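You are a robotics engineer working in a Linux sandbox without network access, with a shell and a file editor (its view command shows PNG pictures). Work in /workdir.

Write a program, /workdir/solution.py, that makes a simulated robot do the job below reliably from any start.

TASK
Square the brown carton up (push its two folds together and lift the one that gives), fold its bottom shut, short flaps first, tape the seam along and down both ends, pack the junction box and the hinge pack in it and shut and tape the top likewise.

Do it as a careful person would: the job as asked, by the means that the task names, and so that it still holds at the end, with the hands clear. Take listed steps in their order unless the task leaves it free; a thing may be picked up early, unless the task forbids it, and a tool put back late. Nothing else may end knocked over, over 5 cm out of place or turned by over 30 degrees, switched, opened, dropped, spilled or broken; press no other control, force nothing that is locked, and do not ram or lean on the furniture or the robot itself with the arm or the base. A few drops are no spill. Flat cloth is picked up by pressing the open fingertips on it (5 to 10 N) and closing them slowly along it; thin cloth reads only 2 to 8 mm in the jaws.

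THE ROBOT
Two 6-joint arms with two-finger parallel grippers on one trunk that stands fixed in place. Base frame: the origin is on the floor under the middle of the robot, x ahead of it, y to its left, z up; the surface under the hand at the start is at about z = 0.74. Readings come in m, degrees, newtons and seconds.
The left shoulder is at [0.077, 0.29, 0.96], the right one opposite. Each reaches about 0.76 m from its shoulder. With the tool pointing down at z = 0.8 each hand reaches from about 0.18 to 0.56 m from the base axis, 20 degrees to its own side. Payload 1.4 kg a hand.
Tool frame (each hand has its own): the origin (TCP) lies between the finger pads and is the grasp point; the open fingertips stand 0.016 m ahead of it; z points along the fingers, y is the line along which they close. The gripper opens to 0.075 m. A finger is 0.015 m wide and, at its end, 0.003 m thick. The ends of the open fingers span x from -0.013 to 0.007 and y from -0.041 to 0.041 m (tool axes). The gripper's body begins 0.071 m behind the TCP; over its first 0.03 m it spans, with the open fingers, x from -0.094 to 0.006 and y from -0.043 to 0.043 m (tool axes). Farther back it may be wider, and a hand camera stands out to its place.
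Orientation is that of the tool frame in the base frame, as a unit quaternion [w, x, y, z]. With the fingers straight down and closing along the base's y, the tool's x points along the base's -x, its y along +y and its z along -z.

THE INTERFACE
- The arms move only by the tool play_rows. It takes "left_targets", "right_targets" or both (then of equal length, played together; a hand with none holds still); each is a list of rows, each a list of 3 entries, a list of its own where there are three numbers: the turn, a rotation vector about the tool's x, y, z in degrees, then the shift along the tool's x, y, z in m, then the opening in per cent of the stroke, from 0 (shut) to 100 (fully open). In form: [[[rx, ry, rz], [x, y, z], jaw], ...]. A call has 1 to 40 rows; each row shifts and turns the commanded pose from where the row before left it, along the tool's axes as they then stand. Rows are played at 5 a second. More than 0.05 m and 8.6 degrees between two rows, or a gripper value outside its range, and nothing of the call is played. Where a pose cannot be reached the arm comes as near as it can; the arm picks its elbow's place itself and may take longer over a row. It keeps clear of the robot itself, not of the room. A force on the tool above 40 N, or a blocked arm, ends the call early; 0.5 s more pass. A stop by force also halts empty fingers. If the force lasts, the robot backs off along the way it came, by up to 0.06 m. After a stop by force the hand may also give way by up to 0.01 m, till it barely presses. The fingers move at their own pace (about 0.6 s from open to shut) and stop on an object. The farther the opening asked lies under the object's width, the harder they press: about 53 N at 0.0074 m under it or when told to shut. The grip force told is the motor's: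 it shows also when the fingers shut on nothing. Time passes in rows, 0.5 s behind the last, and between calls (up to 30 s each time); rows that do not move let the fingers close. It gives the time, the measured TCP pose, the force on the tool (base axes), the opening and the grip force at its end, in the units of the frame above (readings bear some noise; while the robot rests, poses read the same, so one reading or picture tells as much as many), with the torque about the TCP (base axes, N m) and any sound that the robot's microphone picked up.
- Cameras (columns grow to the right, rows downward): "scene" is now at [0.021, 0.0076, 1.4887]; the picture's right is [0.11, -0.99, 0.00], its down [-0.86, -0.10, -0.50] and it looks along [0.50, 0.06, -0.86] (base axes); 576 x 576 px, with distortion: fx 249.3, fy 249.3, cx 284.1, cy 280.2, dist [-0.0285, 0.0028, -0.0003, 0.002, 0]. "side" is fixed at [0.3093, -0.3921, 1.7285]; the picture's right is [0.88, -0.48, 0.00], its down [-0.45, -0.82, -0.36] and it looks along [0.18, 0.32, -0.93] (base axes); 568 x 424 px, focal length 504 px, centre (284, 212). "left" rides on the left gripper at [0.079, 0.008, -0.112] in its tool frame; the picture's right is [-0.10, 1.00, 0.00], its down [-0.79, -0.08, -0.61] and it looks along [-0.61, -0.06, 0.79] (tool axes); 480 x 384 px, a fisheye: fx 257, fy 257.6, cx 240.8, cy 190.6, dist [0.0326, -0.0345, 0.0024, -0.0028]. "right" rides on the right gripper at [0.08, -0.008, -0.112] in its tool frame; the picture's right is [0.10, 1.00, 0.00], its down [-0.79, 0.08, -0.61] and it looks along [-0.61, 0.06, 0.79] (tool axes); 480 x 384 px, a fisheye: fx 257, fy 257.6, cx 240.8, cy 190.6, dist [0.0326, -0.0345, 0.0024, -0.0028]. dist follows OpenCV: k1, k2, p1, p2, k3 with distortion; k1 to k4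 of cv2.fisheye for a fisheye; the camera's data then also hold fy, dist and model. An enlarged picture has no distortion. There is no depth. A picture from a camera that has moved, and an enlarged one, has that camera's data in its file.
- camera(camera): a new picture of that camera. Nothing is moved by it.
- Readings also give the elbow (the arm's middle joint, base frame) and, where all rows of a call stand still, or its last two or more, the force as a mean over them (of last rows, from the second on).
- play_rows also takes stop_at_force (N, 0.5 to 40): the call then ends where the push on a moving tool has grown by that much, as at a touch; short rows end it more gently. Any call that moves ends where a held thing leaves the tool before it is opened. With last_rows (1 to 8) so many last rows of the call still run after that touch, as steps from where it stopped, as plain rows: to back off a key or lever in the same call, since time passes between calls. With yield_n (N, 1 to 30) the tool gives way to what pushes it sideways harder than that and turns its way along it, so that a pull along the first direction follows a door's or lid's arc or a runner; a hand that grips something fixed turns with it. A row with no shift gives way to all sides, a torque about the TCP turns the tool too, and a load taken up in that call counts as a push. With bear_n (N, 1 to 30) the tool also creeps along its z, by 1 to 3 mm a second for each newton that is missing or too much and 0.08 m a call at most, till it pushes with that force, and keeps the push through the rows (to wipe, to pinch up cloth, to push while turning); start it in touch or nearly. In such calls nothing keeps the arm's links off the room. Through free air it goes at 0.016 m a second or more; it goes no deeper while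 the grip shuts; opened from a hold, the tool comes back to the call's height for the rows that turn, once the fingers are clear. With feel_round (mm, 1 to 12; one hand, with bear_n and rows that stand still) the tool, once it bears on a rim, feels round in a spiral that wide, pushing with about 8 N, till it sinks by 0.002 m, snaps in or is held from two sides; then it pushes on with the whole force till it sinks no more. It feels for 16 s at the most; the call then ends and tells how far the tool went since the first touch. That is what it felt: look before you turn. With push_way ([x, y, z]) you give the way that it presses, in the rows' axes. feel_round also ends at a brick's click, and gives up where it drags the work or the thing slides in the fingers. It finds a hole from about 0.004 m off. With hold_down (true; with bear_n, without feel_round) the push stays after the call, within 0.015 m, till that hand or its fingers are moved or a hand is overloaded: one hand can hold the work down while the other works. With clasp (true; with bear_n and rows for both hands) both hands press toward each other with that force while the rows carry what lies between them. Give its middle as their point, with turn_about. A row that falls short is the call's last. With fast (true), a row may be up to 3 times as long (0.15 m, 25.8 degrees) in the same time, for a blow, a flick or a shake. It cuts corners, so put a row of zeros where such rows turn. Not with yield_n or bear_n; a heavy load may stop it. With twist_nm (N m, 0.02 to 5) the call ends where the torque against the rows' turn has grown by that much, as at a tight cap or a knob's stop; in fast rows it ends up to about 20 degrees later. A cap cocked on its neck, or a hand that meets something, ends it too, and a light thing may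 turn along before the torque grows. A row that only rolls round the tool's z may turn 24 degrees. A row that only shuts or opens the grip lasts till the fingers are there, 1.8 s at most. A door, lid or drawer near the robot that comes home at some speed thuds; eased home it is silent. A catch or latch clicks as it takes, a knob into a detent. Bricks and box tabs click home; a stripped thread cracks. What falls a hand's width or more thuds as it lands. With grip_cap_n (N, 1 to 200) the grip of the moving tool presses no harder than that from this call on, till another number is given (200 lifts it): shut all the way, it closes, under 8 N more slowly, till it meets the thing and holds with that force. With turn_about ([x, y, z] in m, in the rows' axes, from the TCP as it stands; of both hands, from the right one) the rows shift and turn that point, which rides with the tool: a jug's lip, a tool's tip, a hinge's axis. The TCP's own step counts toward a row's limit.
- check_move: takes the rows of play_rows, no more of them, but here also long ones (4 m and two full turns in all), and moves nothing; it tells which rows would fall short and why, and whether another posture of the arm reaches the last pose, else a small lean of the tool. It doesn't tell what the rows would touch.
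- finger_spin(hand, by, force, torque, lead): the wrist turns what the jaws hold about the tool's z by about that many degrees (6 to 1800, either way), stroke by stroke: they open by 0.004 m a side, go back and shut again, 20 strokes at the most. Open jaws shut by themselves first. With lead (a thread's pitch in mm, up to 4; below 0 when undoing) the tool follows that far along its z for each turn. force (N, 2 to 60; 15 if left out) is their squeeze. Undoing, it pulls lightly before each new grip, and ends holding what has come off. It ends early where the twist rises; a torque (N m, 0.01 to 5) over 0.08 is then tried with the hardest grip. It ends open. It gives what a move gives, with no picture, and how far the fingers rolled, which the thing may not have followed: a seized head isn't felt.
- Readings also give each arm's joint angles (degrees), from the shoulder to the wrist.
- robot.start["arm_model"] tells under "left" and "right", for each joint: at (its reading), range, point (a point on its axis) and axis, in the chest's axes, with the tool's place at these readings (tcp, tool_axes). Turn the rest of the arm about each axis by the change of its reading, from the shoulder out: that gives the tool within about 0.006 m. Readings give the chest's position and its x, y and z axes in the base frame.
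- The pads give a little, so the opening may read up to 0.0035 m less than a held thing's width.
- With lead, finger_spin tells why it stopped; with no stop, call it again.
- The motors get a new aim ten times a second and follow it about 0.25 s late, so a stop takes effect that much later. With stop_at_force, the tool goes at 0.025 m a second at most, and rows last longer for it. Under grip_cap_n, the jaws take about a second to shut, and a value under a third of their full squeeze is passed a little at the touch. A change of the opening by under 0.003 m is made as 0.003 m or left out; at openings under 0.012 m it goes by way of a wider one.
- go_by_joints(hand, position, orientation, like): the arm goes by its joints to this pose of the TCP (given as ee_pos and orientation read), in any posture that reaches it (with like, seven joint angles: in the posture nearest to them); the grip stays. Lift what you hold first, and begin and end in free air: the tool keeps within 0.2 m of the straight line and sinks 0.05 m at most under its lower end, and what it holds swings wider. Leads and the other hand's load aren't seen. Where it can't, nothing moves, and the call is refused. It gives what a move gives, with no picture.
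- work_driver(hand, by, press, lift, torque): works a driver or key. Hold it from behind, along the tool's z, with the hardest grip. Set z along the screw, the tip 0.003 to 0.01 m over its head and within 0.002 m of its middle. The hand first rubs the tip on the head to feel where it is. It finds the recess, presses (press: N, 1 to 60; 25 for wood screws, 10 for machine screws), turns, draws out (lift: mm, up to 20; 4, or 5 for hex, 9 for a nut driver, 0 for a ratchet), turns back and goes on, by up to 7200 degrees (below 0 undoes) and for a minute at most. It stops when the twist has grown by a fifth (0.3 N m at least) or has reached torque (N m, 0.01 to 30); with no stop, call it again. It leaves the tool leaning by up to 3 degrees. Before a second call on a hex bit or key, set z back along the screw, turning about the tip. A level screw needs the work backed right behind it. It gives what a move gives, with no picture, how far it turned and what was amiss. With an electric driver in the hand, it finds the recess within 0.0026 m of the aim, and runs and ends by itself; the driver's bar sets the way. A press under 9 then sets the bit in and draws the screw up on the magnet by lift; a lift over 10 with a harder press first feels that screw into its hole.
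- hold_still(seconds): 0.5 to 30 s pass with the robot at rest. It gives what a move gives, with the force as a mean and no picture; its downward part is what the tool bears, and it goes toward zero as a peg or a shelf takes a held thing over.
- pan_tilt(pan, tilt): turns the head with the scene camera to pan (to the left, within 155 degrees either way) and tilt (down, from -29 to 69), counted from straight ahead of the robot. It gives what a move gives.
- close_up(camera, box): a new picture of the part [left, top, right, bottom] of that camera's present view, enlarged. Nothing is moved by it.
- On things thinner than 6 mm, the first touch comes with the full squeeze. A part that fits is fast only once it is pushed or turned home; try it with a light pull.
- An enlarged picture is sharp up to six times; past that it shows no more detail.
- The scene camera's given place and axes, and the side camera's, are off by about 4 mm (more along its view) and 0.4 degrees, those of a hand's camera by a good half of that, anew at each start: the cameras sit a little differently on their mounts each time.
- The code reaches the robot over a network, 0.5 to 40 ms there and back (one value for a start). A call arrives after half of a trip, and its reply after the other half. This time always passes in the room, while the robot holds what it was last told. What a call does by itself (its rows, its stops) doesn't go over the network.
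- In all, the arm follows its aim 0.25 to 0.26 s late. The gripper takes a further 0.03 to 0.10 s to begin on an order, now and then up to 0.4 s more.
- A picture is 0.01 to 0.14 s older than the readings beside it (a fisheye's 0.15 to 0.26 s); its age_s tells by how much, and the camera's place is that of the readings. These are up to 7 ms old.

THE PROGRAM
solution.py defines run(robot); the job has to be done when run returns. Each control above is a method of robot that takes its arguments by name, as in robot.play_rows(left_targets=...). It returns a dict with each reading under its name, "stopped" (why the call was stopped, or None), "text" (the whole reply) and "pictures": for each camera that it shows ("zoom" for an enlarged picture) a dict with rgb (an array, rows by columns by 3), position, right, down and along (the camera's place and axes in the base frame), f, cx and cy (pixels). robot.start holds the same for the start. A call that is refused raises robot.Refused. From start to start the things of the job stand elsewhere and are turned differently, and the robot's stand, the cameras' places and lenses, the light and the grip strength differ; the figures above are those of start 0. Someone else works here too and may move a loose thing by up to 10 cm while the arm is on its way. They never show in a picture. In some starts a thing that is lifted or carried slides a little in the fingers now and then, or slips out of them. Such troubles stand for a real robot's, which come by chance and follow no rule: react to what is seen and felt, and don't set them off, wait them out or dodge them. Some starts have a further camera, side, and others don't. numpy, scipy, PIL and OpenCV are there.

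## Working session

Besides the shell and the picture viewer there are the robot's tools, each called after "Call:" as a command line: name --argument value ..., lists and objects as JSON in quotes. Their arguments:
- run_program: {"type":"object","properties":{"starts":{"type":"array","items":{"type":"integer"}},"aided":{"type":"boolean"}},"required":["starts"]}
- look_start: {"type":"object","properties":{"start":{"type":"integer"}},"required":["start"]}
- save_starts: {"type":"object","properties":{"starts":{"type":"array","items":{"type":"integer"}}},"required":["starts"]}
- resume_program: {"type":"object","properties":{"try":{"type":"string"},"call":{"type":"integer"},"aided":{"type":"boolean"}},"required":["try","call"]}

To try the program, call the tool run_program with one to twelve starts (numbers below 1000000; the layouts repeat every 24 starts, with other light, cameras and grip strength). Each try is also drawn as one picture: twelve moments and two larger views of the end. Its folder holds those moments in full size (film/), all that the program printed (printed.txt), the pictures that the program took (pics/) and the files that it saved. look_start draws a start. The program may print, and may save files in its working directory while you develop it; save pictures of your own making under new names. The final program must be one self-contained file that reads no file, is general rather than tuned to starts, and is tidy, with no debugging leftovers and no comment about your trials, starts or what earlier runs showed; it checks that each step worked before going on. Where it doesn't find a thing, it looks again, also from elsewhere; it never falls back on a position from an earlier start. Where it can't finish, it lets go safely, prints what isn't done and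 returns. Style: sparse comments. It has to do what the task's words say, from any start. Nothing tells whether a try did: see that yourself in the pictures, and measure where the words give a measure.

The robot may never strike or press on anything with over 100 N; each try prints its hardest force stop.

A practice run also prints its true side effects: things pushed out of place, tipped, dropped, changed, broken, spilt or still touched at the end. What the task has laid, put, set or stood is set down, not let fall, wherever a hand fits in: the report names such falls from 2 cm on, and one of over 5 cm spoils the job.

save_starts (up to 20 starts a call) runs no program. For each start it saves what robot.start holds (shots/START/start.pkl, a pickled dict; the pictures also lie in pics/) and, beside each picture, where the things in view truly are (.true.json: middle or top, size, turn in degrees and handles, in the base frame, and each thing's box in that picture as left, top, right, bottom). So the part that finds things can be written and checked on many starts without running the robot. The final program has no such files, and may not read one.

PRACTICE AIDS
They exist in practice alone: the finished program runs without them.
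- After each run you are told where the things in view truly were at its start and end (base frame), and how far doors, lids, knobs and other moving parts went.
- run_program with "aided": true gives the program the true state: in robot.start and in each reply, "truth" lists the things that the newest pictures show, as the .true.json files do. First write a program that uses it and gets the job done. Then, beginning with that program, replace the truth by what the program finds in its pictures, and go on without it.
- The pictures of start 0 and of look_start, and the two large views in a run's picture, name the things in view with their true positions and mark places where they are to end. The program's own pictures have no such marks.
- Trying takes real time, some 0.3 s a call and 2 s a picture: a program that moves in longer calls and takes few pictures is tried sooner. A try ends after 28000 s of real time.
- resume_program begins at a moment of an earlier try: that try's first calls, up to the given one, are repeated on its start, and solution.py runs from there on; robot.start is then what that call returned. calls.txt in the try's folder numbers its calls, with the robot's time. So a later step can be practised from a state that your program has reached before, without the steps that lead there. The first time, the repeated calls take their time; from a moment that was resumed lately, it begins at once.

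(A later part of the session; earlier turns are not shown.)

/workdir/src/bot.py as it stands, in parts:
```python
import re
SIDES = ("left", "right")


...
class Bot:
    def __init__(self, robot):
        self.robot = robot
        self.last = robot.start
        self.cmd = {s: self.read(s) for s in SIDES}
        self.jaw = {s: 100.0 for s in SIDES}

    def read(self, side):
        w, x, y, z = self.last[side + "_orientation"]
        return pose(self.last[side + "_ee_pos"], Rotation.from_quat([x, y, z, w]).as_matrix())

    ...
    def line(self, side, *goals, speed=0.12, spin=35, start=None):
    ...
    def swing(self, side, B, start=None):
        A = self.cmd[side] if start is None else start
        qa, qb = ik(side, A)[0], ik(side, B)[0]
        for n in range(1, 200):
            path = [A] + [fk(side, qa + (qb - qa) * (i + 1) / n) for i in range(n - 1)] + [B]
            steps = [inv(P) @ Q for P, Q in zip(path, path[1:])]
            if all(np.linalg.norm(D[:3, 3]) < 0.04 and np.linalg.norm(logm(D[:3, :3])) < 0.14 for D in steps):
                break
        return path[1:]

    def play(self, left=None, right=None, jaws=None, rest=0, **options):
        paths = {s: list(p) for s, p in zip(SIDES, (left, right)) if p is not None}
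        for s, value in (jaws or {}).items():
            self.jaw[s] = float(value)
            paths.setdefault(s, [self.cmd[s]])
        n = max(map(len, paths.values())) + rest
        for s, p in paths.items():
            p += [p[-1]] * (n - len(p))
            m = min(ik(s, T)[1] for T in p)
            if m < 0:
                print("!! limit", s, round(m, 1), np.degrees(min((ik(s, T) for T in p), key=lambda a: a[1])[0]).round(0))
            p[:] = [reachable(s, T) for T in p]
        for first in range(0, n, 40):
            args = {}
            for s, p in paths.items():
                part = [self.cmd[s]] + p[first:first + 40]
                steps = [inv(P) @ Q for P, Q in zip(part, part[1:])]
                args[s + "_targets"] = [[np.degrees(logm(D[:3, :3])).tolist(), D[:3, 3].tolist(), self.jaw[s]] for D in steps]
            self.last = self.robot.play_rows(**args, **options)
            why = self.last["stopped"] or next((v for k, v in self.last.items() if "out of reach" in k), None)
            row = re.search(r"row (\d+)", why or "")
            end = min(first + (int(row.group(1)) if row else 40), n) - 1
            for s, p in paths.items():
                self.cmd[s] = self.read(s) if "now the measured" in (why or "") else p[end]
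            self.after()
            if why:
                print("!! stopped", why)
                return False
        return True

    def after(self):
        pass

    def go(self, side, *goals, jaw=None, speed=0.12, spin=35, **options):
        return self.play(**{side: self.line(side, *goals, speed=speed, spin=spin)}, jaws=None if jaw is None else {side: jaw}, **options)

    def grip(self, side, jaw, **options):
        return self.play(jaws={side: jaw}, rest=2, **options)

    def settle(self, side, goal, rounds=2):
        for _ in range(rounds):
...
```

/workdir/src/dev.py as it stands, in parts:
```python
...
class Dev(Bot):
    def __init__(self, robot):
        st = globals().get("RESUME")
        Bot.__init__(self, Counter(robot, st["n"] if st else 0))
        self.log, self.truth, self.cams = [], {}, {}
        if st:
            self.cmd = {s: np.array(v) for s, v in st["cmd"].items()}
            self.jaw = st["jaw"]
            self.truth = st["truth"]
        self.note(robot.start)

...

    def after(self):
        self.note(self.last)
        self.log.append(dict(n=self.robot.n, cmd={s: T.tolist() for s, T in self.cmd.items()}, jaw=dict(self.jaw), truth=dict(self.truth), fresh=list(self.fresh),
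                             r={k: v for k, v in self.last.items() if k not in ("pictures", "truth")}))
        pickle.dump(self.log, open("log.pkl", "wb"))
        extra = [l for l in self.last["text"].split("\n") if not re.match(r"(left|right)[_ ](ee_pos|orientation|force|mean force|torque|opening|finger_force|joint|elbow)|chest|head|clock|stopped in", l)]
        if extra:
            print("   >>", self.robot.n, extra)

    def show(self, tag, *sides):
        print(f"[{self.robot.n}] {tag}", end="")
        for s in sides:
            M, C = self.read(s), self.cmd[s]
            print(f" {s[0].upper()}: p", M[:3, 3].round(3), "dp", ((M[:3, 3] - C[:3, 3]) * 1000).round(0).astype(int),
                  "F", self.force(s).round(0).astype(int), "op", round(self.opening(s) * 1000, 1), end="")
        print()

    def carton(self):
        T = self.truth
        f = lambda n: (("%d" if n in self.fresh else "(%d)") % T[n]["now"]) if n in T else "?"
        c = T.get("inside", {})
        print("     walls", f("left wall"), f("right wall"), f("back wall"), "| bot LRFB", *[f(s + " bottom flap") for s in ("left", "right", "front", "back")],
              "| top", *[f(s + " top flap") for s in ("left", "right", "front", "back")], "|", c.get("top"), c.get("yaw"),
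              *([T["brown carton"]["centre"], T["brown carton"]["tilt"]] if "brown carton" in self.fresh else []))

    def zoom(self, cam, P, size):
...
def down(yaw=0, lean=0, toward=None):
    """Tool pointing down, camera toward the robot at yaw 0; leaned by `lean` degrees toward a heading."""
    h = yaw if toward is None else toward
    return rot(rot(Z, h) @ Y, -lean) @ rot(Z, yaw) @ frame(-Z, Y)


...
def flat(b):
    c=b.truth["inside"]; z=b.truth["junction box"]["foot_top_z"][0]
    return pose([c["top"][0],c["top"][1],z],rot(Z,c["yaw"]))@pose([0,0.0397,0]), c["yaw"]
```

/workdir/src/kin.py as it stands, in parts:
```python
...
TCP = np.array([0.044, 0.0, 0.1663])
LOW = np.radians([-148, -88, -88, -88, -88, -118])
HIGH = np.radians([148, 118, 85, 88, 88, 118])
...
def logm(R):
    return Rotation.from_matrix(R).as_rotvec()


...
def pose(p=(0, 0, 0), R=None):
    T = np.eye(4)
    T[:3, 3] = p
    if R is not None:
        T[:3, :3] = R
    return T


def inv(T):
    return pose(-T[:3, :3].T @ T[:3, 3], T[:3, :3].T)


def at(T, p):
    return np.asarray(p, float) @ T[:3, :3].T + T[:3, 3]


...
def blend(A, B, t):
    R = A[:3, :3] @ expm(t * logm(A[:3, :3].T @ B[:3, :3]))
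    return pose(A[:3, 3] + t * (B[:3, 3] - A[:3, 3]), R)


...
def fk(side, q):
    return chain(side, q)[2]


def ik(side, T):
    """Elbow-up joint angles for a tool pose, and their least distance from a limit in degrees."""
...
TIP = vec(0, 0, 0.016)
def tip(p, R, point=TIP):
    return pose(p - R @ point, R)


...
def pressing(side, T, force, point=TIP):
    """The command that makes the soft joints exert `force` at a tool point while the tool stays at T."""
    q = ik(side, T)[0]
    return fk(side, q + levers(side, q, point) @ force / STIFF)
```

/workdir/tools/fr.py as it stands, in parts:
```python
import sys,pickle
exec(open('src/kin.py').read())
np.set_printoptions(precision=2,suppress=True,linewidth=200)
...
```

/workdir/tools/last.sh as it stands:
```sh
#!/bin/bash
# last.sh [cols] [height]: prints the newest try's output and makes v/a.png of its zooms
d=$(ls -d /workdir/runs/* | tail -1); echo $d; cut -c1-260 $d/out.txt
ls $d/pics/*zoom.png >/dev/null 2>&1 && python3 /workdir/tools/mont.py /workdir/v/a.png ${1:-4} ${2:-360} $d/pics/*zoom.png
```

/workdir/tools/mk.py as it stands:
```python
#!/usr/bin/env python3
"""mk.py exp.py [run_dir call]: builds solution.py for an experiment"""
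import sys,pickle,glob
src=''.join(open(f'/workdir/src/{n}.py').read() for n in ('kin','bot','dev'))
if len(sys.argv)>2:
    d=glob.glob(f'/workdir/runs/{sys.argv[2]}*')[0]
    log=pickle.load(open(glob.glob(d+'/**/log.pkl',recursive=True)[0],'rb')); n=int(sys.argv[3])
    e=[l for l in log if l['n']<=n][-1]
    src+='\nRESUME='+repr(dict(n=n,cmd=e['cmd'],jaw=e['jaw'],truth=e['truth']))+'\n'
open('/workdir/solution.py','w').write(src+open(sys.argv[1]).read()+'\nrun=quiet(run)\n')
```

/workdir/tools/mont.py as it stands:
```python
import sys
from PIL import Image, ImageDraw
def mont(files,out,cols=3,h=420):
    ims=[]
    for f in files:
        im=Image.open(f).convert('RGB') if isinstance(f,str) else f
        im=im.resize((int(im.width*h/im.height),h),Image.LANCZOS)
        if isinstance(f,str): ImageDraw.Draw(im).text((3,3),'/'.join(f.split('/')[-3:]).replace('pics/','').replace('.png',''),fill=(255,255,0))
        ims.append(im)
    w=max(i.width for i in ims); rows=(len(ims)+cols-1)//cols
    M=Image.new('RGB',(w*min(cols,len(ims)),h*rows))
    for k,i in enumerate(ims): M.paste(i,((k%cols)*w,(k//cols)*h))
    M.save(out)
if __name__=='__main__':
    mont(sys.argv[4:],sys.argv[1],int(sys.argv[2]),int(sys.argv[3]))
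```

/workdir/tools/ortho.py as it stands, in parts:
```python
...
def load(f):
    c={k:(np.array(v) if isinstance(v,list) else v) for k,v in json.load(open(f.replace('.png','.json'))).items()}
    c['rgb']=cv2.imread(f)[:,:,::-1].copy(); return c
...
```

```bash
cd /workdir && python3 - <<'EOF'
s=open('src/bot.py').read()
a=s.index("    def play(self"); b=s.index("    def after(self)")
s=s[:a]+'''    def play(self, left=None, right=None, jaws=None, rest=0, **options):
        """Follows the paths, leading each joint by its friction. False if the call was cut short."""
        paths = {s: list(p) for s, p in zip(SIDES, (left, right)) if p is not None}
        for s, value in (jaws or {}).items():
            self.jaw[s] = float(value)
            paths.setdefault(s, [self.cmd[s]])
        state = {s: (self.cmd[s], self.sent[s], self.drag[s]) for s in paths}
        rows = []
        for i in range(max(map(len, paths.values())) + rest):
            new, parts = {}, 1
            for s, (aim, sent, drag) in state.items():
                T = paths[s][min(i, len(paths[s]) - 1)]
                q, margin = ik(s, T)
                if margin < 0 and i == len(paths[s]) - 1:
                    print("!! limit", s, round(margin, 1), np.degrees(q).round(0))
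                drag = np.clip(drag + (q - ik(s, aim)[0]) / 0.003, -1, 1)
                new[s] = T, fk(s, np.clip(q + FRICTION * drag, LOW + 0.01, HIGH - 0.01)), drag
                D = inv(sent) @ new[s][1]
                parts = max(parts, int(np.linalg.norm(D[:3, 3]) / 0.049) + 1, int(np.linalg.norm(logm(D[:3, :3])) / 0.148) + 1)
            rows += [{s: (blend(state[s][0], new[s][0], k / parts), blend(state[s][1], new[s][1], k / parts), new[s][2]) for s in paths}
                     for k in range(1, parts + 1)]
            state = new
        for first in range(0, len(rows), 40):
            chunk, args = rows[first:first + 40], {}
            for s in paths:
                sent = [self.sent[s]] + [row[s][1] for row in chunk]
                steps = [inv(P) @ Q for P, Q in zip(sent, sent[1:])]
                args[s + "_targets"] = [[np.degrees(logm(D[:3, :3])).tolist(), D[:3, 3].tolist(), self.jaw[s]] for D in steps]
            self.last = self.robot.play_rows(**args, **options)
            why = self.last["stopped"] or next((v for k, v in self.last.items() if "out of reach" in k), "")
            row = re.search(r"row (\\d+)", why)
            for s in paths:
                self.cmd[s], self.sent[s], self.drag[s] = chunk[int(row.group(1)) - 1 if row else -1][s]
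                if "now the measured" in why:
                    self.cmd[s] = self.sent[s] = self.read(s)
                    self.drag[s] = np.zeros(6)
            self.after()
            if why:
                print("!! stopped", why)
                return False
        return True

    def home(self, side, T):
        x, y, z, w = Rotation.from_matrix(T[:3, :3]).as_quat()
        self.last = self.robot.go_by_joints(hand=side, position=T[:3, 3].tolist(), orientation=[w, x, y, z])
        self.cmd[side], self.sent[side], self.drag[side] = T, T, np.zeros(6)
        self.after()

'''+s[b:]
s=s.replace('''        self.jaw = {s: 100.0''','''        self.sent = dict(self.cmd)
        self.drag = {s: np.zeros(6) for s in SIDES}
        self.jaw = {s: 100.0''')
s=s.replace('SIDES = ("left", "right")','SIDES = ("left", "right")\nFRICTION = np.radians([0.2, 0.85, 0.85, 1.0, 0.65, 0.6])')
s=s.replace("< 0.04 and np.linalg.norm(logm(D[:3, :3])) < 0.14","< 0.04 and np.linalg.norm(logm(D[:3, :3])) < 0.13")
open('src/bot.py','w').write(s)
d=open('src/dev.py').read()
d=d.replace('''            self.jaw = st["jaw"]''','''            self.sent = {s: np.array(v) for s, v in st["sent"].items()}
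            self.drag = {s: np.array(v) for s, v in st["drag"].items()}
            self.jaw = st["jaw"]''')
d=d.replace("jaw=dict(self.jaw),","sent={s: T.tolist() for s, T in self.sent.items()}, drag={s: T.tolist() for s, T in self.drag.items()}, jaw=dict(self.jaw),")
d=d.replace("|chest|head|clock|stopped in","|chest|head|clock|stopped in|stops so far")
open('src/dev.py','w').write(d)
m=open('tools/mk.py').read()
m=m.replace("cmd=e['cmd'],","cmd=e['cmd'],sent=e['sent'],drag=e['drag'],")
open('tools/mk.py','w').write(m)
k=open('src/kin.py').read()
k=k.replace("LOW = np.radians([-148, -88, -88,","LOW = np.radians([-148, -88, -66,")
open('src/kin.py','w').write(k)
EOF
cat > exp/e7.py <<'EOF'

def run(robot):
    b=Dev(robot)
    C,yaw=flat(b); U,V=C[:3,0],C[:3,1]
    RL=down(-30,45,-40); RR=down(yaw+180,28,yaw+90)
    L=lambda u,v,h,R=RL: tip(at(C,[u,v,h]),R)
    Rr=lambda u,v,h,R=RR: tip(at(C,[u,v,h]),R)
    b.play(left=b.swing("left",L(0.07,0.03,0.06)),right=b.swing("right",Rr(0.125,-0.14,0.06)),jaws={"left":0,"right":0}); b.show("above","left","right")
    b.play(left=b.line("left",L(0.07,0.03,0),speed=0.06),right=b.line("right",Rr(0.125,-0.14,-0.015),speed=0.06),rest=2); b.show("table","left","right")
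    z0=at(inv(C)@b.read("right"),TIP)[2]; print("z0",z0)
    b.go("left",pressing("left",b.read("left"),-Z*16),rest=2)
    b.go("right",Rr(0.125,-0.14,z0+0.002),Rr(0.125,-0.10,z0+0.002),speed=0.04,rest=2); b.show("touch","left","right"); b.carton()
    b.zoom("right",at(b.read("right"),TIP),0.12)
    for a in (10,20,30,45,60):
        r=0.052
        b.go("right",Rr(0.125,-0.0456-r*np.cos(np.radians(a)),z0+0.002+r*np.sin(np.radians(a))),speed=0.04,rest=3); b.show(f"a{a}","right"); b.carton()
    b.zoom("right",at(b.read("right"),TIP),0.2)
    b.go("right",Rr(0.125,-0.15,0.06),rest=3); b.carton()
    b.play(right=[b.cmd["right"]],rest=30); b.carton()
    b.zoom("scene",at(C,[0.07,0,0]),0.5)
EOF
python3 tools/mk.py exp/e7.py
```

```text
(no output)
```

Call:
run_program --starts '[10]' --aided true

```text
start 10: the program ran to its end; ended at 28 s after 17 calls; force stops 1, the hardest at 40 N; side effects: carton back is still touched; picture: runs/019_start10/film.png
truly, at the start (base frame, m): brown carton middle [0.485, -0.015, 0.75], turned -84.0 degrees; junction box middle [0.399, 0.188, 0.769], turned -84.0 degrees; brown carton inside top [0.446, -0.019, 0.822], turned -84.0 degrees; hinge pack middle [0.544, 0.283, 0.765], turned 23.0 degrees; brown carton right bottom flap middle [0.425, -0.192, 0.753], turned to -0.0 degrees (shut 90.0, open 0.0); red tape gun middle [0.555, -0.399, 0.777], turned 6.0 degrees; brown carton back bottom flap middle [0.418, -0.162, 0.759], turned to 0.0 degrees (shut 90.0, open 0.0); brown carton back wall middle [0.499, -0.154, 0.759], turned to 178.0 degrees (shut 90.0, open 0.0)
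truly, at the end (base frame, m): brown carton middle [0.492, -0.013, 0.75], turned -82.0 degrees; junction box middle [0.399, 0.188, 0.769], turned -84.0 degrees; brown carton inside top [0.452, -0.018, 0.822], turned -82.0 degrees; hinge pack middle [0.544, 0.283, 0.765], turned 23.0 degrees; brown carton back wall middle [0.51, -0.151, 0.759], turned to 178.0 degrees (shut 90.0, open 0.0); brown carton back top flap middle [0.591, -0.14, 0.759], turned to -0.0 degrees (shut 90.0, open 0.0); brown carton front top flap middle [0.572, -0.002, 0.75], turned to 0.5 degrees (shut 90.0, open 0.0); brown carton left wall middle [0.488, 0.017, 0.756], turned to 2.0 degrees (shut 90.0, open 0.0); brown carton back bottom flap middle [0.43, -0.162, 0.76], turned to -1.2 degrees (shut 90.0, open 0.0); brown carton left top flap middle [0.564, 0.028, 0.757], turned to -0.1 degrees (shut 90.0, open 0.0); brown carton front bottom flap middle [0.411, -0.023, 0.75], turned to 0.0 degrees (shut 90.0, open 0.0); brown carton right bottom flap middle [0.437, -0.191, 0.753], turned to -0.0 degrees (shut 90.0, open 0.0); brown carton left bottom flap middle [0.411, 0.007, 0.756], turned to 0.0 degrees (shut 90.0, open 0.0); leaflet middle [0.829, -0.04, 0.881], turned -84.0 degrees; red tape gun middle [0.555, -0.399, 0.777], turned 6.0 degrees
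truly, parts that move: brown carton right bottom flap turns from 90 (shut) to 0 (open) degrees: -0 at the start, -0 to -0 on the way, -0 at the end; brown carton back bottom flap turns from 90 (shut) to 0 (open) degrees: 0 at the start, -2.1 to 0.3 on the way, -1.2 at the end; brown carton back wall turns from 90 (shut) to 0 (open) degrees: 178 at the start, 178 to 178 on the way, 178 at the end; brown carton left wall turns from 90 (shut) to 0 (open) degrees: 2 at the start, 2 to 2 on the way, 2 at the end; brown carton front top flap turns from 90 (shut) to 0 (open) degrees: 0 at the start, 0 to 0.5 on the way, 0.5 at the end; brown carton back top flap turns from 90 (shut) to 0 (open) degrees: 0 at the start, 0 to 0 on the way, -0 at the end; brown carton left top flap turns from 90 (shut) to 0 (open) degrees: 0 at the start, -0.1 to 0 on the way, -0.1 at the end; brown carton front bottom flap turns from 90 (shut) to 0 (open) degrees: 0 at the start, 0 to 0 on the way, 0 at the end
```

```bash
cd /workdir && tools/last.sh 4 360
```

```text
/workdir/runs/019_start10
[1] above L: p [ 0.508 -0.077  0.821] dp [-6 -3  1] F [-4  3  1] op 0.0 R: p [ 0.349 -0.155  0.818] dp [-3  0 -4] F [1 0 2] op 0.0
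[2] table L: p [ 0.519 -0.085  0.776] dp [  5 -11  17] F [-1  0  3] op 0.0 R: p [ 0.345 -0.159  0.756] dp [-7 -4  9] F [-11   0  19] op 0.0
z0 -0.005972644662940998
!! stopped stopped in row 6 (right hand): the force on the tool passed its limit at 40 N (the readings are from after the stop); the commanded pose is now the measured one
[4] touch L: p [ 0.519 -0.085  0.777] dp [ 87 -73 111] F [0 0 0] op 0.0 R: p [ 0.361 -0.154  0.76 ] dp [0 0 0] F [ 2  0 -1] op 0.0
     walls 2 ? 178 | bot LRFB 0 0 0 0 | top 0 ? 0 0 | [0.446, -0.019, 0.822] -84.0 [0.485, -0.015, 0.75] 0
[7] a10 R: p [ 0.384 -0.154  0.762] dp [-10  -4  -5] F [-3 -1  1] op 0.0
     walls 2 ? 178 | bot LRFB 0 0 0 0 | top 0 ? 0 0 | [0.452, -0.018, 0.822] -83.0 [0.491, -0.013, 0.75] 0
[8] a20 R: p [ 0.385 -0.154  0.768] dp [-12  -4  -8] F [-1  0 -3] op 0.0
     walls 2 ? 178 | bot LRFB 0 0 0 -2 | top 0 ? 0 0 | [0.452, -0.018, 0.823] -83.0 [0.491, -0.013, 0.751] 1
[9] a30 R: p [ 0.394 -0.15   0.78 ] dp [-7 -1 -4] F [ 0  0 -2] op 0.0
     walls 2 ? 178 | bot LRFB 0 0 0 -1 | top 0 ? 0 0 | [0.452, -0.018, 0.822] -82.0 [0.492, -0.013, 0.75] 0
[10] a45 R: p [ 0.402 -0.15   0.79 ] dp [-7 -1 -5] F [ 0  0 -2] op 0.0
     walls 2 ? 178 | bot LRFB 0 0 0 -1 | top 0 ? 0 0 | [0.452, -0.018, 0.822] -82.0 [0.492, -0.013, 0.75] 0
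[11] a60 R: p [ 0.413 -0.15   0.797] dp [-7 -2 -6] F [-1  0 -2] op 0.0
     walls 2 ? 178 | bot LRFB 0 0 0 -1 | top 0 ? 0 0 | [0.452, -0.018, 0.822] -82.0 [0.492, -0.013, 0.75] 0
     walls 2 ? 178 | bot LRFB 0 (0) 0 -1 | top 0 ? 0 0 | [0.452, -0.018, 0.822] -82.0 [0.492, -0.013, 0.75] 0
     walls 2 ? 178 | bot LRFB 0 (0) 0 -1 | top 0 ? 0 0 | [0.452, -0.018, 0.822] -82.0 [0.492, -0.013, 0.75] 0
```

View /workdir/v/a.png

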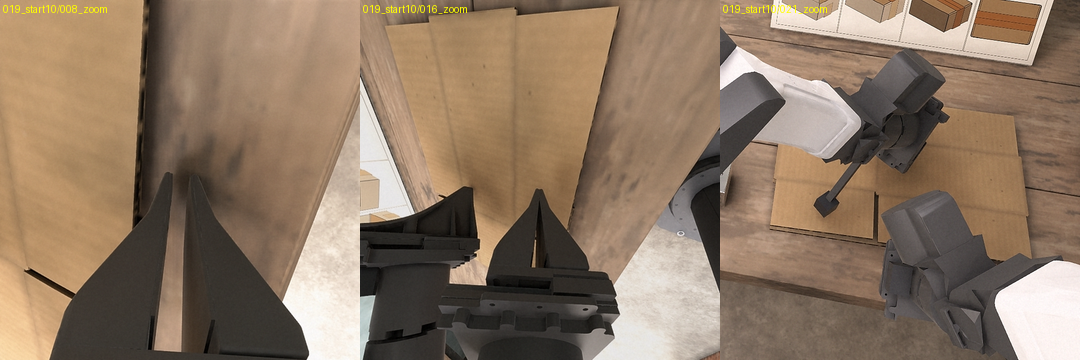

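```bash
cd /workdir && cat exp/e4.py; python3 -c "
import pickle
for d,rg in (('012_start19',range(0,40)),('014_start19',range(46,60))):
  L=pickle.load(open(f'runs/{d}/log.pkl','rb'))
  for l in L:
    if l['n'] in rg:
      T=l['truth']; print(l['n'],l['r']['clock'],[(T[k]['now'],T[k]['centre'][2]) for k in ('left wall','right wall','back wall','back bottom flap','back top flap')],T['brown carton']['centre'][2],T['brown carton']['tilt'])
print(T['left wall']); print(T['back bottom flap']); print(T['brown carton']); print(T['inside']); print(T['red tape gun'])
"
```

```text
def run(robot):
    b=Dev(robot)
    yaw=-97; C=pose([0.459,-0.116,0.74],rot(Z,yaw)); U=C[:3,0]
    RL=down(yaw+90,40,yaw); RR=down(yaw+90,40,yaw+180)
    L=lambda u,h,R=RL: tip(at(C,[u,0,h]),R)
    Rr=lambda u,h,R=RR: tip(at(C,[u,0,h]),R)
    # slide the carton away from the gun first
    R0=down(yaw+90,15,yaw+180)
    b.play(left=b.swing("left",L(-0.2,0.1)),right=b.swing("right",Rr(0.26,0.1,R0)),jaws={"left":0,"right":0})
    b.go("right",Rr(0.26,-0.006,R0),Rr(0.18,-0.002,R0),Rr(0.22,0.01),speed=0.06,rest=2); b.carton()
    c=b.truth["inside"]; yaw=c["yaw"]; C=pose([c["top"][0],c["top"][1],0.74],rot(Z,yaw))@pose([0,0.0397,0]); U=C[:3,0]
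    b.play(left=b.line("left",L(-0.115,0.02),L(-0.115,-0.010),speed=0.06),right=b.line("right",Rr(0.255,-0.010),speed=0.06),rest=2); b.show("table","left","right")
    z0=b.read("right")[2,3]
    b.go("left",L(-0.098,-0.006),speed=0.04)
    for u in (0.25,0.245,0.241,0.238):
        T=Rr(u,0); T[2,3]=z0+0.0055
        b.settle("right",T,2); b.show("near","left","right")
    b.zoom("right",at(C,[0.24,0,0.01]),0.08);b.zoom("left",at(C,[-0.1,0,0]),0.08)
    A,B=b.read("left"),b.read("right")
    for F,h in ((8,0),(10,0.01),(14,0.02),(18,0.02),(22,0.02),(26,0.02),(30,0.02)):
        b.play(left=b.line("left",pressing("left",A,U*F-Z*4),speed=0.05),right=b.line("right",pressing("right",shifted(B,Z*h),-U*F+Z*F*h/0.34),speed=0.05),rest=4); b.show(f"F{F}","left","right"); b.carton()
        if F==14: b.zoom("right",at(C,[0.24,0,0.01]),0.08);b.zoom("left",at(C,[-0.1,0,0]),0.08)
        if b.truth["left wall"]["now"]>5: break
    b.zoom("scene",at(C,[0.07,0,0]),0.5)
1 3.2 [(2.0, 0.741), (2.0, 0.737), (178.0, 0.744), (0.0, 0.744), (0.0, 0.744)] 0.735 0
2 5.3 [(2.0, 0.741), (2.0, 0.737), (178.0, 0.744), (0.0, 0.744), (0.0, 0.744)] 0.735 0
3 7.4 [(2.0, 0.741), (2.0, 0.737), (178.0, 0.744), (0.0, 0.744), (0.0, 0.744)] 0.735 0
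6 9.4 [(2.6, 0.743), (2.6, 0.739), (177.4, 0.746), (0.0, 0.745), (-0.1, 0.747)] 0.736 1
7 10.9 [(3.9, 0.749), (3.9, 0.758), (176.1, 0.764), (0.0, 0.763), (-0.1, 0.765)] 0.742 4
8 12.7 [(4.0, 0.757), (4.0, 0.793), (176.0, 0.795), (0.0, 0.795), (-0.2, 0.796)] 0.755 11
10 14.8 [(2.0, 0.741), (2.0, 0.737), (178.0, 0.744), (-0.2, 0.744), (-0.3, 0.744)] 0.735 0
46 79.6 [(2.0, 0.741), (2.0, 0.737), (178.0, 0.744), (-0.1, 0.744), (0.2, 0.743)] 0.735 0
47 82.3 [(2.0, 0.741), (2.0, 0.737), (178.0, 0.744), (-0.1, 0.744), (0.2, 0.744)] 0.735 0
48 84.7 [(2.0, 0.741), (2.0, 0.738), (178.0, 0.744), (-0.1, 0.744), (0.2, 0.744)] 0.735 0
49 86.6 [(2.0, 0.742), (2.0, 0.739), (178.0, 0.745), (-0.1, 0.745), (0.2, 0.745)] 0.735 0
52 88.6 [(2.0, 0.742), (2.0, 0.739), (177.9, 0.745), (-0.1, 0.745), (0.2, 0.745)] 0.735 0
53 90.5 [(2.1, 0.742), (2.1, 0.739), (177.9, 0.745), (-0.1, 0.745), (0.2, 0.745)] 0.735 0
54 92.5 [(2.2, 0.742), (2.2, 0.739), (177.8, 0.745), (-0.1, 0.745), (0.2, 0.745)] 0.735 0
55 94.4 [(3.1, 0.742), (3.1, 0.738), (176.9, 0.746), (-0.1, 0.746), (0.2, 0.746)] 0.735 0
56 96.8 [(3.1, 0.743), (3.1, 0.739), (176.9, 0.747), (-0.1, 0.747), (0.2, 0.747)] 0.735 0
57 98.0 [(2.0, 0.741), (2.0, 0.737), (178.0, 0.744), (-0.1, 0.744), (0.2, 0.743)] 0.735 0
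58 99.7 [(2.0, 0.741), (2.0, 0.737), (178.0, 0.744), (-0.1, 0.744), (0.2, 0.743)] 0.735 0
{'name': 'brown carton left wall', 'centre': [0.473, 0.266, 0.741], 'moves': 'turns', 'axis': [-0.97, 0.23, 0.0], 'pivot': [0.457, 0.198, 0.742], 'now': 2.0, 'shut_open': [90.0, 0.0]}
{'name': 'brown carton back bottom flap', 'centre': [0.355, 0.119, 0.744], 'handles': [[0.321, 0.094, 0.744]], 'moves': 'turns', 'axis': [-0.23, -0.97, 0.0], 'pivot': [0.39, 0.111, 0.744], 'now': -0.1, 'shut_open': [90.0, 0.0]}
{'name': 'brown carton', 'centre': [0.466, 0.237, 0.735], 'size': [0.2, 0.091, 0.004], 'yaw': -103.0, 'tilt': 0, 'foot_top_z': [0.733, 0.736]}
{'name': 'brown carton inside', 'top': [0.427, 0.246, 0.806], 'size': [0.188, 0.128], 'yaw': -103.0}
{'name': 'red tape gun', 'centre': [0.489, -0.459, 0.762], 'size': [0.307, 0.125, 0.058], 'yaw': 30.0, 'tilt': 0, 'foot_top_z': [0.733, 0.791], 'handles': [[0.417, -0.52, 0.762]]}
```

```bash
cd /workdir && sed -i 's/z0+0.002/z0+0.007/g; s/0.125,-0.10,/0.125,-0.097,/; s/r=0.052/r=0.048/' exp/e7.py && python3 tools/mk.py exp/e7.py
```

```text
(no output)
```

Call:
run_program --starts '[10]' --aided true

```text
start 10: the program ran to its end; ended at 29 s after 17 calls; force stops 0; side effects: carton back is still touched; picture: runs/020_start10/film.png
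truly, at the start (base frame, m): brown carton middle [0.485, -0.015, 0.75], turned -84.0 degrees; junction box middle [0.399, 0.188, 0.769], turned -84.0 degrees; brown carton inside top [0.446, -0.019, 0.822], turned -84.0 degrees; hinge pack middle [0.544, 0.283, 0.765], turned 23.0 degrees; brown carton right bottom flap middle [0.425, -0.192, 0.753], turned to -0.0 degrees (shut 90.0, open 0.0); red tape gun middle [0.555, -0.399, 0.777], turned 6.0 degrees; brown carton back bottom flap middle [0.418, -0.162, 0.759], turned to 0.0 degrees (shut 90.0, open 0.0); brown carton back wall middle [0.499, -0.154, 0.759], turned to 178.0 degrees (shut 90.0, open 0.0)
truly, at the end (base frame, m): brown carton middle [0.486, -0.017, 0.75], turned -83.0 degrees; junction box middle [0.399, 0.188, 0.769], turned -84.0 degrees; brown carton inside top [0.447, -0.022, 0.822], turned -83.0 degrees; hinge pack middle [0.544, 0.283, 0.765], turned 23.0 degrees; brown carton back wall middle [0.503, -0.155, 0.759], turned to 178.0 degrees (shut 90.0, open 0.0); brown carton front top flap middle [0.567, -0.006, 0.751], turned to 1.4 degrees (shut 90.0, open 0.0); brown carton back top flap middle [0.584, -0.145, 0.76], turned to -1.3 degrees (shut 90.0, open 0.0); brown carton left wall middle [0.482, 0.013, 0.756], turned to 2.0 degrees (shut 90.0, open 0.0); brown carton back bottom flap middle [0.423, -0.166, 0.759], turned to 0.2 degrees (shut 90.0, open 0.0); brown carton left top flap middle [0.559, 0.023, 0.757], turned to -1.3 degrees (shut 90.0, open 0.0); brown carton front bottom flap middle [0.405, -0.027, 0.75], turned to 0.1 degrees (shut 90.0, open 0.0); brown carton left bottom flap middle [0.405, 0.004, 0.756], turned to 0.1 degrees (shut 90.0, open 0.0); leaflet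 middle [0.829, -0.04, 0.881], turned -84.0 degrees; red tape gun middle [0.555, -0.399, 0.777], turned 6.0 degrees
truly, parts that move: brown carton right bottom flap turns from 90 (shut) to 0 (open) degrees: -0 at the start, -0.1 to 0.2 on the way, 0.2 at the end; brown carton back bottom flap turns from 90 (shut) to 0 (open) degrees: 0 at the start, -9.5 to 0.5 on the way, 0.2 at the end; brown carton back wall turns from 90 (shut) to 0 (open) degrees: 178 at the start, 178 to 178 on the way, 178 at the end; brown carton left wall turns from 90 (shut) to 0 (open) degrees: 2 at the start, 2 to 2 on the way, 2 at the end; brown carton front top flap turns from 90 (shut) to 0 (open) degrees: 0 at the start, 0 to 2.2 on the way, 1.4 at the end; brown carton back top flap turns from 90 (shut) to 0 (open) degrees: 0 at the start, -1.7 to 0 on the way, -1.3 at the end; brown carton left top flap turns from 90 (shut) to 0 (open) degrees: 0 at the start, -1.7 to 0 on the way, -1.3 at the end; brown carton front bottom flap turns from 90 (shut) to 0 (open) degrees: 0 at the start, 0 to 0.1 on the way, 0.1 at the end
```

```bash
cd /workdir && tools/last.sh 4 360
```

```text
/workdir/runs/020_start10
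[1] above L: p [ 0.508 -0.077  0.821] dp [-6 -3  1] F [-4  3  1] op 0.0 R: p [ 0.349 -0.155  0.818] dp [-3  0 -4] F [1 0 2] op 0.0
[2] table L: p [ 0.519 -0.085  0.776] dp [  5 -11  17] F [-1  0  3] op 0.0 R: p [ 0.345 -0.159  0.756] dp [-7 -4  9] F [-11   0  19] op 0.0
z0 -0.005972644662940998
[4] touch L: p [ 0.515 -0.082  0.77 ] dp [ 83 -71 105] F [ 0  1 17] op 0.0 R: p [ 0.379 -0.153  0.758] dp [-16  -3  -6] F [-6 -1  4] op 0.0
     walls 2 ? 178 | bot LRFB 0 0 0 0 | top 0 ? 0 0 | [0.446, -0.019, 0.822] -84.0 [0.486, -0.015, 0.75] 0
[7] a10 R: p [ 0.38  -0.153  0.759] dp [-19  -4 -13] F [-4  0 -3] op 0.0
     walls 2 ? 178 | bot LRFB 0 (0) 0 0 | top 0 ? 0 0 | [0.446, -0.019, 0.822] -84.0 [0.486, -0.015, 0.75] 0
[8] a20 R: p [ 0.38  -0.154  0.765] dp [-21  -4 -15] F [-3  1 -4] op 0.0
     walls 2 ? 178 | bot LRFB 0 (0) 0 -4 | top 0 ? 0 0 | [0.446, -0.019, 0.822] -84.0 [0.486, -0.015, 0.75] 0
[9] a30 R: p [ 0.381 -0.154  0.769] dp [-24  -5 -18] F [-3  1 -5] op 0.0
     walls 2 ? 178 | bot LRFB 0 (0) 0 -6 | top 0 ? 0 0 | [0.447, -0.019, 0.823] -84.0 [0.486, -0.015, 0.751] 1
[10] a45 R: p [ 0.382 -0.155  0.775] dp [-30  -7 -22] F [-4  1 -5] op 0.0
     walls 2 ? 178 | bot LRFB 0 (0) 0 -8 | top -1 ? 1 -1 | [0.449, -0.02, 0.824] -84.0 [0.486, -0.016, 0.751] 2
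[11] a60 R: p [ 0.385 -0.156  0.778] dp [-37  -9 -27] F [-5  0 -5] op 0.0
     walls 2 ? 178 | bot LRFB 0 (0) 0 -9 | top -1 ? 2 -1 | [0.45, -0.021, 0.825] -83.0 [0.486, -0.016, 0.752] 2
     walls 2 ? 178 | bot LRFB 0 0 0 0 | top -1 ? 1 -1 | [0.447, -0.022, 0.822] -83.0 [0.486, -0.017, 0.75] 0
     walls 2 ? 178 | bot LRFB 0 0 0 0 | top -1 ? 1 -1 | [0.447, -0.022, 0.822] -83.0 [0.486, -0.017, 0.75] 0
```

View /workdir/v/a.png

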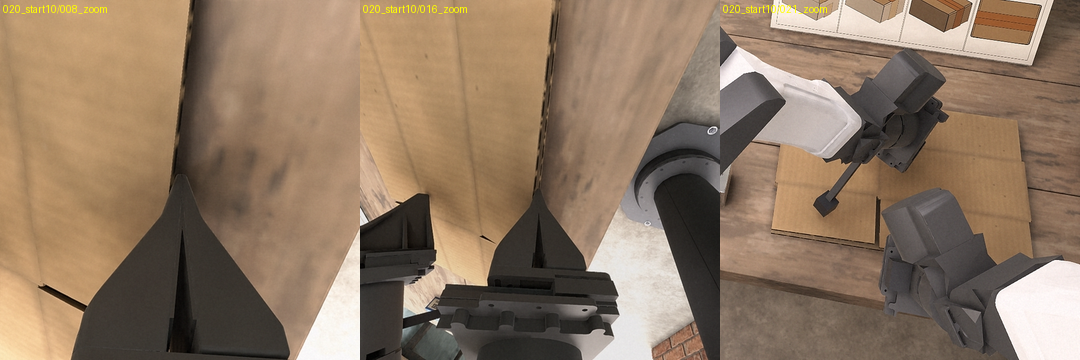

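```bash
cd /workdir && cat >> src/dev.py <<'EOF'


def arc(r, a):
    return r * np.cos(np.radians(a)), r * np.sin(np.radians(a))
EOF
cat > exp/e9.py <<'EOF'

def run(robot):
    b=Dev(robot)
    C,yaw=flat(b)
    R0=down(yaw+90,15,yaw+180)
    P=lambda u,v,h,R: tip(at(C,[u,v,h]),R)
    b.play(left=b.swing("left",pose([0.3,0.3,0.95],down(0))),right=b.swing("right",P(0.26,0,0.08,R0)),jaws={"left":0,"right":0})
    b.go("right",P(0.26,0,0,R0),P(0.165,0,0,R0),P(0.18,0,0.06,R0),speed=0.06); b.carton()
    C,yaw=flat(b)
    RL=down(yaw-15,55,yaw+75); RR=down(yaw+90,40,yaw+180)
    b.play(left=b.swing("left",P(0.115,-0.14,0.05,RL)),right=b.swing("right",P(0.09,0,0.05,RR))); b.show("above","left","right")
    b.play(left=b.line("left",P(0.115,-0.14,-0.012,RL),speed=0.06),right=b.line("right",P(0.09,0,0,RR),speed=0.06),rest=2); b.show("table","left","right")
    z0=at(inv(C)@b.read("left"),TIP)[2]; print("z0",z0)
    b.go("right",pressing("right",b.read("right"),-Z*20),rest=2)
    b.go("left",P(0.115,-0.14,z0-0.002,RL),P(0.115,-0.095,z0-0.002,RL),speed=0.04,rest=2); b.show("touch","left","right"); b.carton()
    b.zoom("left",at(b.read("left"),TIP),0.12)
    for v,h in ((-0.09,0.02),(-0.085,0.04),(-0.08,0.06),(-0.07,0.08),(-0.05,0.09),(-0.03,0.09),(-0.01,0.08)):
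        b.go("left",P(0.115,v,z0+h,RL),speed=0.04,rest=3); b.show(f"{v} {h}","left"); b.carton()
    b.zoom("left",at(b.read("left"),TIP),0.2)
    b.go("left",P(0.115,-0.15,0.06,RL),rest=3); b.carton()
    b.play(left=[b.cmd["left"]],rest=30); b.carton()
    b.zoom("scene",at(C,[0.07,0,0]),0.5)
EOF
python3 tools/mk.py exp/e9.py
```

```text
(no output)
```

Call:
run_program --starts '[10]' --aided true

```text
start 10: the program ran to its end; ended at 35 s after 21 calls; force stops 0; side effects: carton back is still touched; picture: runs/021_start10/film.png
truly, at the start (base frame, m): brown carton middle [0.485, -0.015, 0.75], turned -84.0 degrees; junction box middle [0.399, 0.188, 0.769], turned -84.0 degrees; brown carton inside top [0.446, -0.019, 0.822], turned -84.0 degrees; hinge pack middle [0.544, 0.283, 0.765], turned 23.0 degrees; brown carton right bottom flap middle [0.425, -0.192, 0.753], turned to -0.0 degrees (shut 90.0, open 0.0); red tape gun middle [0.555, -0.399, 0.777], turned 6.0 degrees; brown carton back bottom flap middle [0.418, -0.162, 0.759], turned to 0.0 degrees (shut 90.0, open 0.0); brown carton back wall middle [0.499, -0.154, 0.759], turned to 178.0 degrees (shut 90.0, open 0.0)
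truly, at the end (base frame, m): brown carton middle [0.477, 0.058, 0.75], turned -84.0 degrees; junction box middle [0.396, 0.199, 0.769], turned -80.0 degrees; brown carton inside top [0.437, 0.054, 0.822], turned -84.0 degrees; hinge pack middle [0.544, 0.283, 0.765], turned 23.0 degrees; brown carton back wall middle [0.491, -0.081, 0.759], turned to 178.0 degrees (shut 90.0, open 0.0); brown carton back bottom flap middle [0.41, -0.09, 0.759], turned to 0.0 degrees (shut 90.0, open 0.0); brown carton back top flap middle [0.572, -0.073, 0.759], turned to 0.0 degrees (shut 90.0, open 0.0); brown carton front bottom flap middle [0.396, 0.05, 0.75], turned to 0.0 degrees (shut 90.0, open 0.0); brown carton left wall middle [0.474, 0.088, 0.756], turned to 2.0 degrees (shut 90.0, open 0.0); brown carton front top flap middle [0.558, 0.066, 0.75], turned to 0.0 degrees (shut 90.0, open 0.0); brown carton left bottom flap middle [0.397, 0.08, 0.756], turned to 0.0 degrees (shut 90.0, open 0.0); brown carton left top flap middle [0.551, 0.096, 0.756], turned to 0.0 degrees (shut 90.0, open 0.0); leaflet middle [0.829, -0.04, 0.881], turned -84.0 degrees; red tape gun middle [0.555, -0.399, 0.777], turned 6.0 degrees
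truly, parts that move: brown carton right bottom flap turns from 90 (shut) to 0 (open) degrees: -0 at the start, -0 to -0 on the way, -0 at the end; brown carton back bottom flap turns from 90 (shut) to 0 (open) degrees: 0 at the start, 0 to 0 on the way, 0 at the end; brown carton back wall turns from 90 (shut) to 0 (open) degrees: 178 at the start, 178 to 178 on the way, 178 at the end; brown carton back top flap turns from 90 (shut) to 0 (open) degrees: 0 at the start, 0 to 0 on the way, 0 at the end; brown carton front bottom flap turns from 90 (shut) to 0 (open) degrees: 0 at the start, 0 to 0 on the way, 0 at the end; brown carton front top flap turns from 90 (shut) to 0 (open) degrees: 0 at the start, 0 to 0 on the way, 0 at the end; brown carton left wall turns from 90 (shut) to 0 (open) degrees: 2 at the start, 2 to 2 on the way, 2 at the end; brown carton left bottom flap turns from 90 (shut) to 0 (open) degrees: 0 at the start, 0 to 0 on the way, 0 at the end
```

```bash
cd /workdir && tools/last.sh 4 360
```

```text
/workdir/runs/021_start10
     walls 2 ? 178 | bot LRFB 0 0 0 0 | top 0 ? 0 0 | [0.437, 0.054, 0.822] -84.0 [0.477, 0.058, 0.75] 0
[3] above L: p [ 0.334 -0.07   0.806] dp [-2 -1 -1] F [-2  2  2] op 0.0 R: p [ 0.487 -0.04   0.811] dp [0 1 0] F [0 0 1] op 0.0
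   >> 4 ["left hand out of reach, approached as far as the arm can: row 4 (row 4: the arm would meet the robot's body; short by 0.011 m and 0.0 degrees)"]
!! stopped row 4 (row 4: the arm would meet the robot's body; short by 0.011 m and 0.0 degrees)
[4] table L: p [ 0.335 -0.071  0.781] dp [-1 -2 15] F [-1  3  2] op 0.0 R: p [ 0.486 -0.04   0.776] dp [-1  2  6] F [ 0 -1  3] op 0.0
z0 0.023411555751934567
[6] touch L: p [ 0.381 -0.062  0.79 ] dp [ 0  2 11] F [-1  2  1] op 0.0 R: p [ 0.485 -0.041  0.772] dp [27 45 85] F [ 0  0 22] op 0.0
     walls 2 ? 178 | bot LRFB 0 0 0 0 | top 0 ? 0 0 | [0.437, 0.054, 0.822] -84.0 [0.477, 0.058, 0.75] 0
[9] -0.09 0.02 L: p [ 0.384 -0.061  0.807] dp [-2  2  6] F [ 0  0 -2] op 0.0
     walls 2 ? 178 | bot LRFB 0 0 0 0 | top 0 ? 0 0 | [0.437, 0.054, 0.822] -84.0 [0.477, 0.058, 0.75] 0
[10] -0.085 0.04 L: p [ 0.389 -0.062  0.826] dp [-2  2  6] F [ 0  0 -2] op 0.0
     walls 2 ? 178 | bot LRFB 0 0 0 0 | top 0 ? 0 0 | [0.437, 0.054, 0.822] -84.0 [0.477, 0.058, 0.75] 0
[11] -0.08 0.06 L: p [ 0.394 -0.061  0.846] dp [-2  2  6] F [ 0  0 -2] op 0.0
     walls 2 ? 178 | bot LRFB 0 0 0 0 | top 0 ? 0 0 | [0.437, 0.054, 0.822] -84.0 [0.477, 0.058, 0.75] 0
   >> 12 ['left hand out of reach, approached as far as the arm can: row 3 (row 3: the arm would meet the other arm; short by 0.007 m and 0.0 degrees)']
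!! stopped row 3 (row 3: the arm would meet the other arm; short by 0.007 m and 0.0 degrees)
[12] -0.07 0.08 L: p [ 0.402 -0.059  0.86 ] dp [-4  2  0] F [ 0  0 -2] op 0.0
     walls 2 ? 178 | bot LRFB 0 0 0 0 | top 0 ? 0 0 | [0.437, 0.054, 0.822] -84.0 [0.477, 0.058, 0.75] 0
   >> 13 ['left hand out of reach, approached as far as the arm can: row 1 (row 1: the arm would meet the other arm; short by 0.008 m and 0.0 degrees)']
!! stopped row 1 (row 1: the arm would meet the other arm; short by 0.008 m and 0.0 degrees)
[13] -0.05 0.09 L: p [ 0.402 -0.059  0.86 ] dp [-11   2  -4] F [ 0 -1 -2] op 0.0
     walls 2 ? 178 | bot LRFB 0 0 0 0 | top 0 ? 0 0 | [0.437, 0.054, 0.822] -84.0 [0.477, 0.058, 0.75] 0
   >> 14 ['left hand out of reach, approached as far as the arm can: row 2 (row 2: the arm would meet the other arm; short by 0.003 m and 0.0 degrees)']
!! stopped row 2 (row 2: the arm would meet the other arm; short by 0.003 m and 0.0 degrees)
[14] -0.03 0.09 L: p [ 0.411 -0.057  0.862] dp [-14   3  -5] F [-1  2  0] op 0.0
     walls 2 ? 178 | bot LRFB 0 0 0 0 | top 0 ? 0 0 | [0.437, 0.054, 0.822] -84.0 [0.477, 0.058, 0.75] 0
   >> 15 ['left hand out of reach, approached as far as the arm can: row 1 (row 1: the arm would meet the other arm; short by 0.009 m and 2.0 degrees)']
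!! stopped row 1 (row 1: the arm would meet the other arm; short by 0.009 m and 2.0 degrees)
[15] -0.01 0.08 L: p [ 0.411 -0.057  0.861] dp [-21   2  -4] F [-1  2 -1] op 0.0
     walls 2 ? 178 | bot LRFB 0 0 0 0 | top 0 ? 0 0 | [0.437, 0.054, 0.822] -84.0 [0.477, 0.058, 0.75] 0
     walls 2 ? 178 | bot LRFB 0 0 0 0 | top 0 ? 0 0 | [0.437, 0.054, 0.822] -84.0 [0.477, 0.058, 0.75] 0
     walls 2 ? 178 | bot LRFB 0 0 0 0 | top 0 ? 0 0 | [0.437, 0.054, 0.822] -84.0 [0.477, 0.058, 0.75] 0
```

View /workdir/v/a.png

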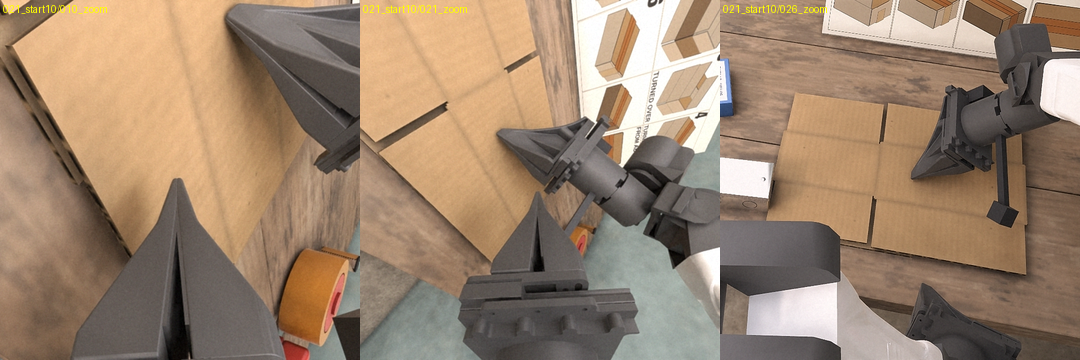

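```bash
cd /workdir && cat > exp/e10.py <<'EOF'

def run(robot):
    b=Dev(robot)
    C,yaw=flat(b); U,V=C[:3,0],C[:3,1]
    RL=down(-30,45,-50); RR=down(yaw+180,28,yaw+90)
    P=lambda u,v,h,R: tip(at(C,[u,v,h]),R)
    u=0.15
    b.play(left=b.swing("left",P(0.07,0.0,0.06,RL)),right=b.swing("right",P(u,-0.14,0.06,RR)),jaws={"left":0,"right":0})
    b.play(left=b.line("left",P(0.07,0.0,0,RL),speed=0.06),right=b.line("right",P(u,-0.14,-0.015,RR),speed=0.06),rest=2); b.show("table","left","right")
    z0=at(inv(C)@b.read("right"),TIP)[2]; print("z0",z0)
    b.go("left",pressing("left",b.read("left"),-Z*20-V*4),rest=2)
    b.go("right",P(u,-0.14,z0+0.007,RR),P(u,-0.097,z0+0.007,RR),speed=0.04,rest=2); b.show("touch","left","right"); b.carton()
    p0=at(inv(C)@b.read("right"),TIP)
    for a,Ft,Fr in ((5,2,6),(10,3,7),(15,4,7),(20,5,7),(30,5,7),(40,5,6),(50,5,5),(60,5,4),(70,5,3),(80,5,2),(90,5,1)):
        c,s=arc(1,a)
        T=P(u,p0[1]+0.0714*(1-c),p0[2]+0.0714*s,RR)
        b.go("right",pressing("right",T,Ft*(s*V+c*Z)+Fr*(c*V-s*Z)),speed=0.05,rest=3); b.show(f"a{a}","right"); b.carton()
    b.zoom("right",at(b.read("right"),TIP),0.2)
    b.go("right",P(u,-0.15,0.06,RR),rest=3); b.carton()
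    b.play(right=[b.cmd["right"]],rest=30); b.carton()
    b.zoom("scene",at(C,[0.07,0,0]),0.5)
EOF
python3 tools/mk.py exp/e10.py
```

```text
(no output)
```

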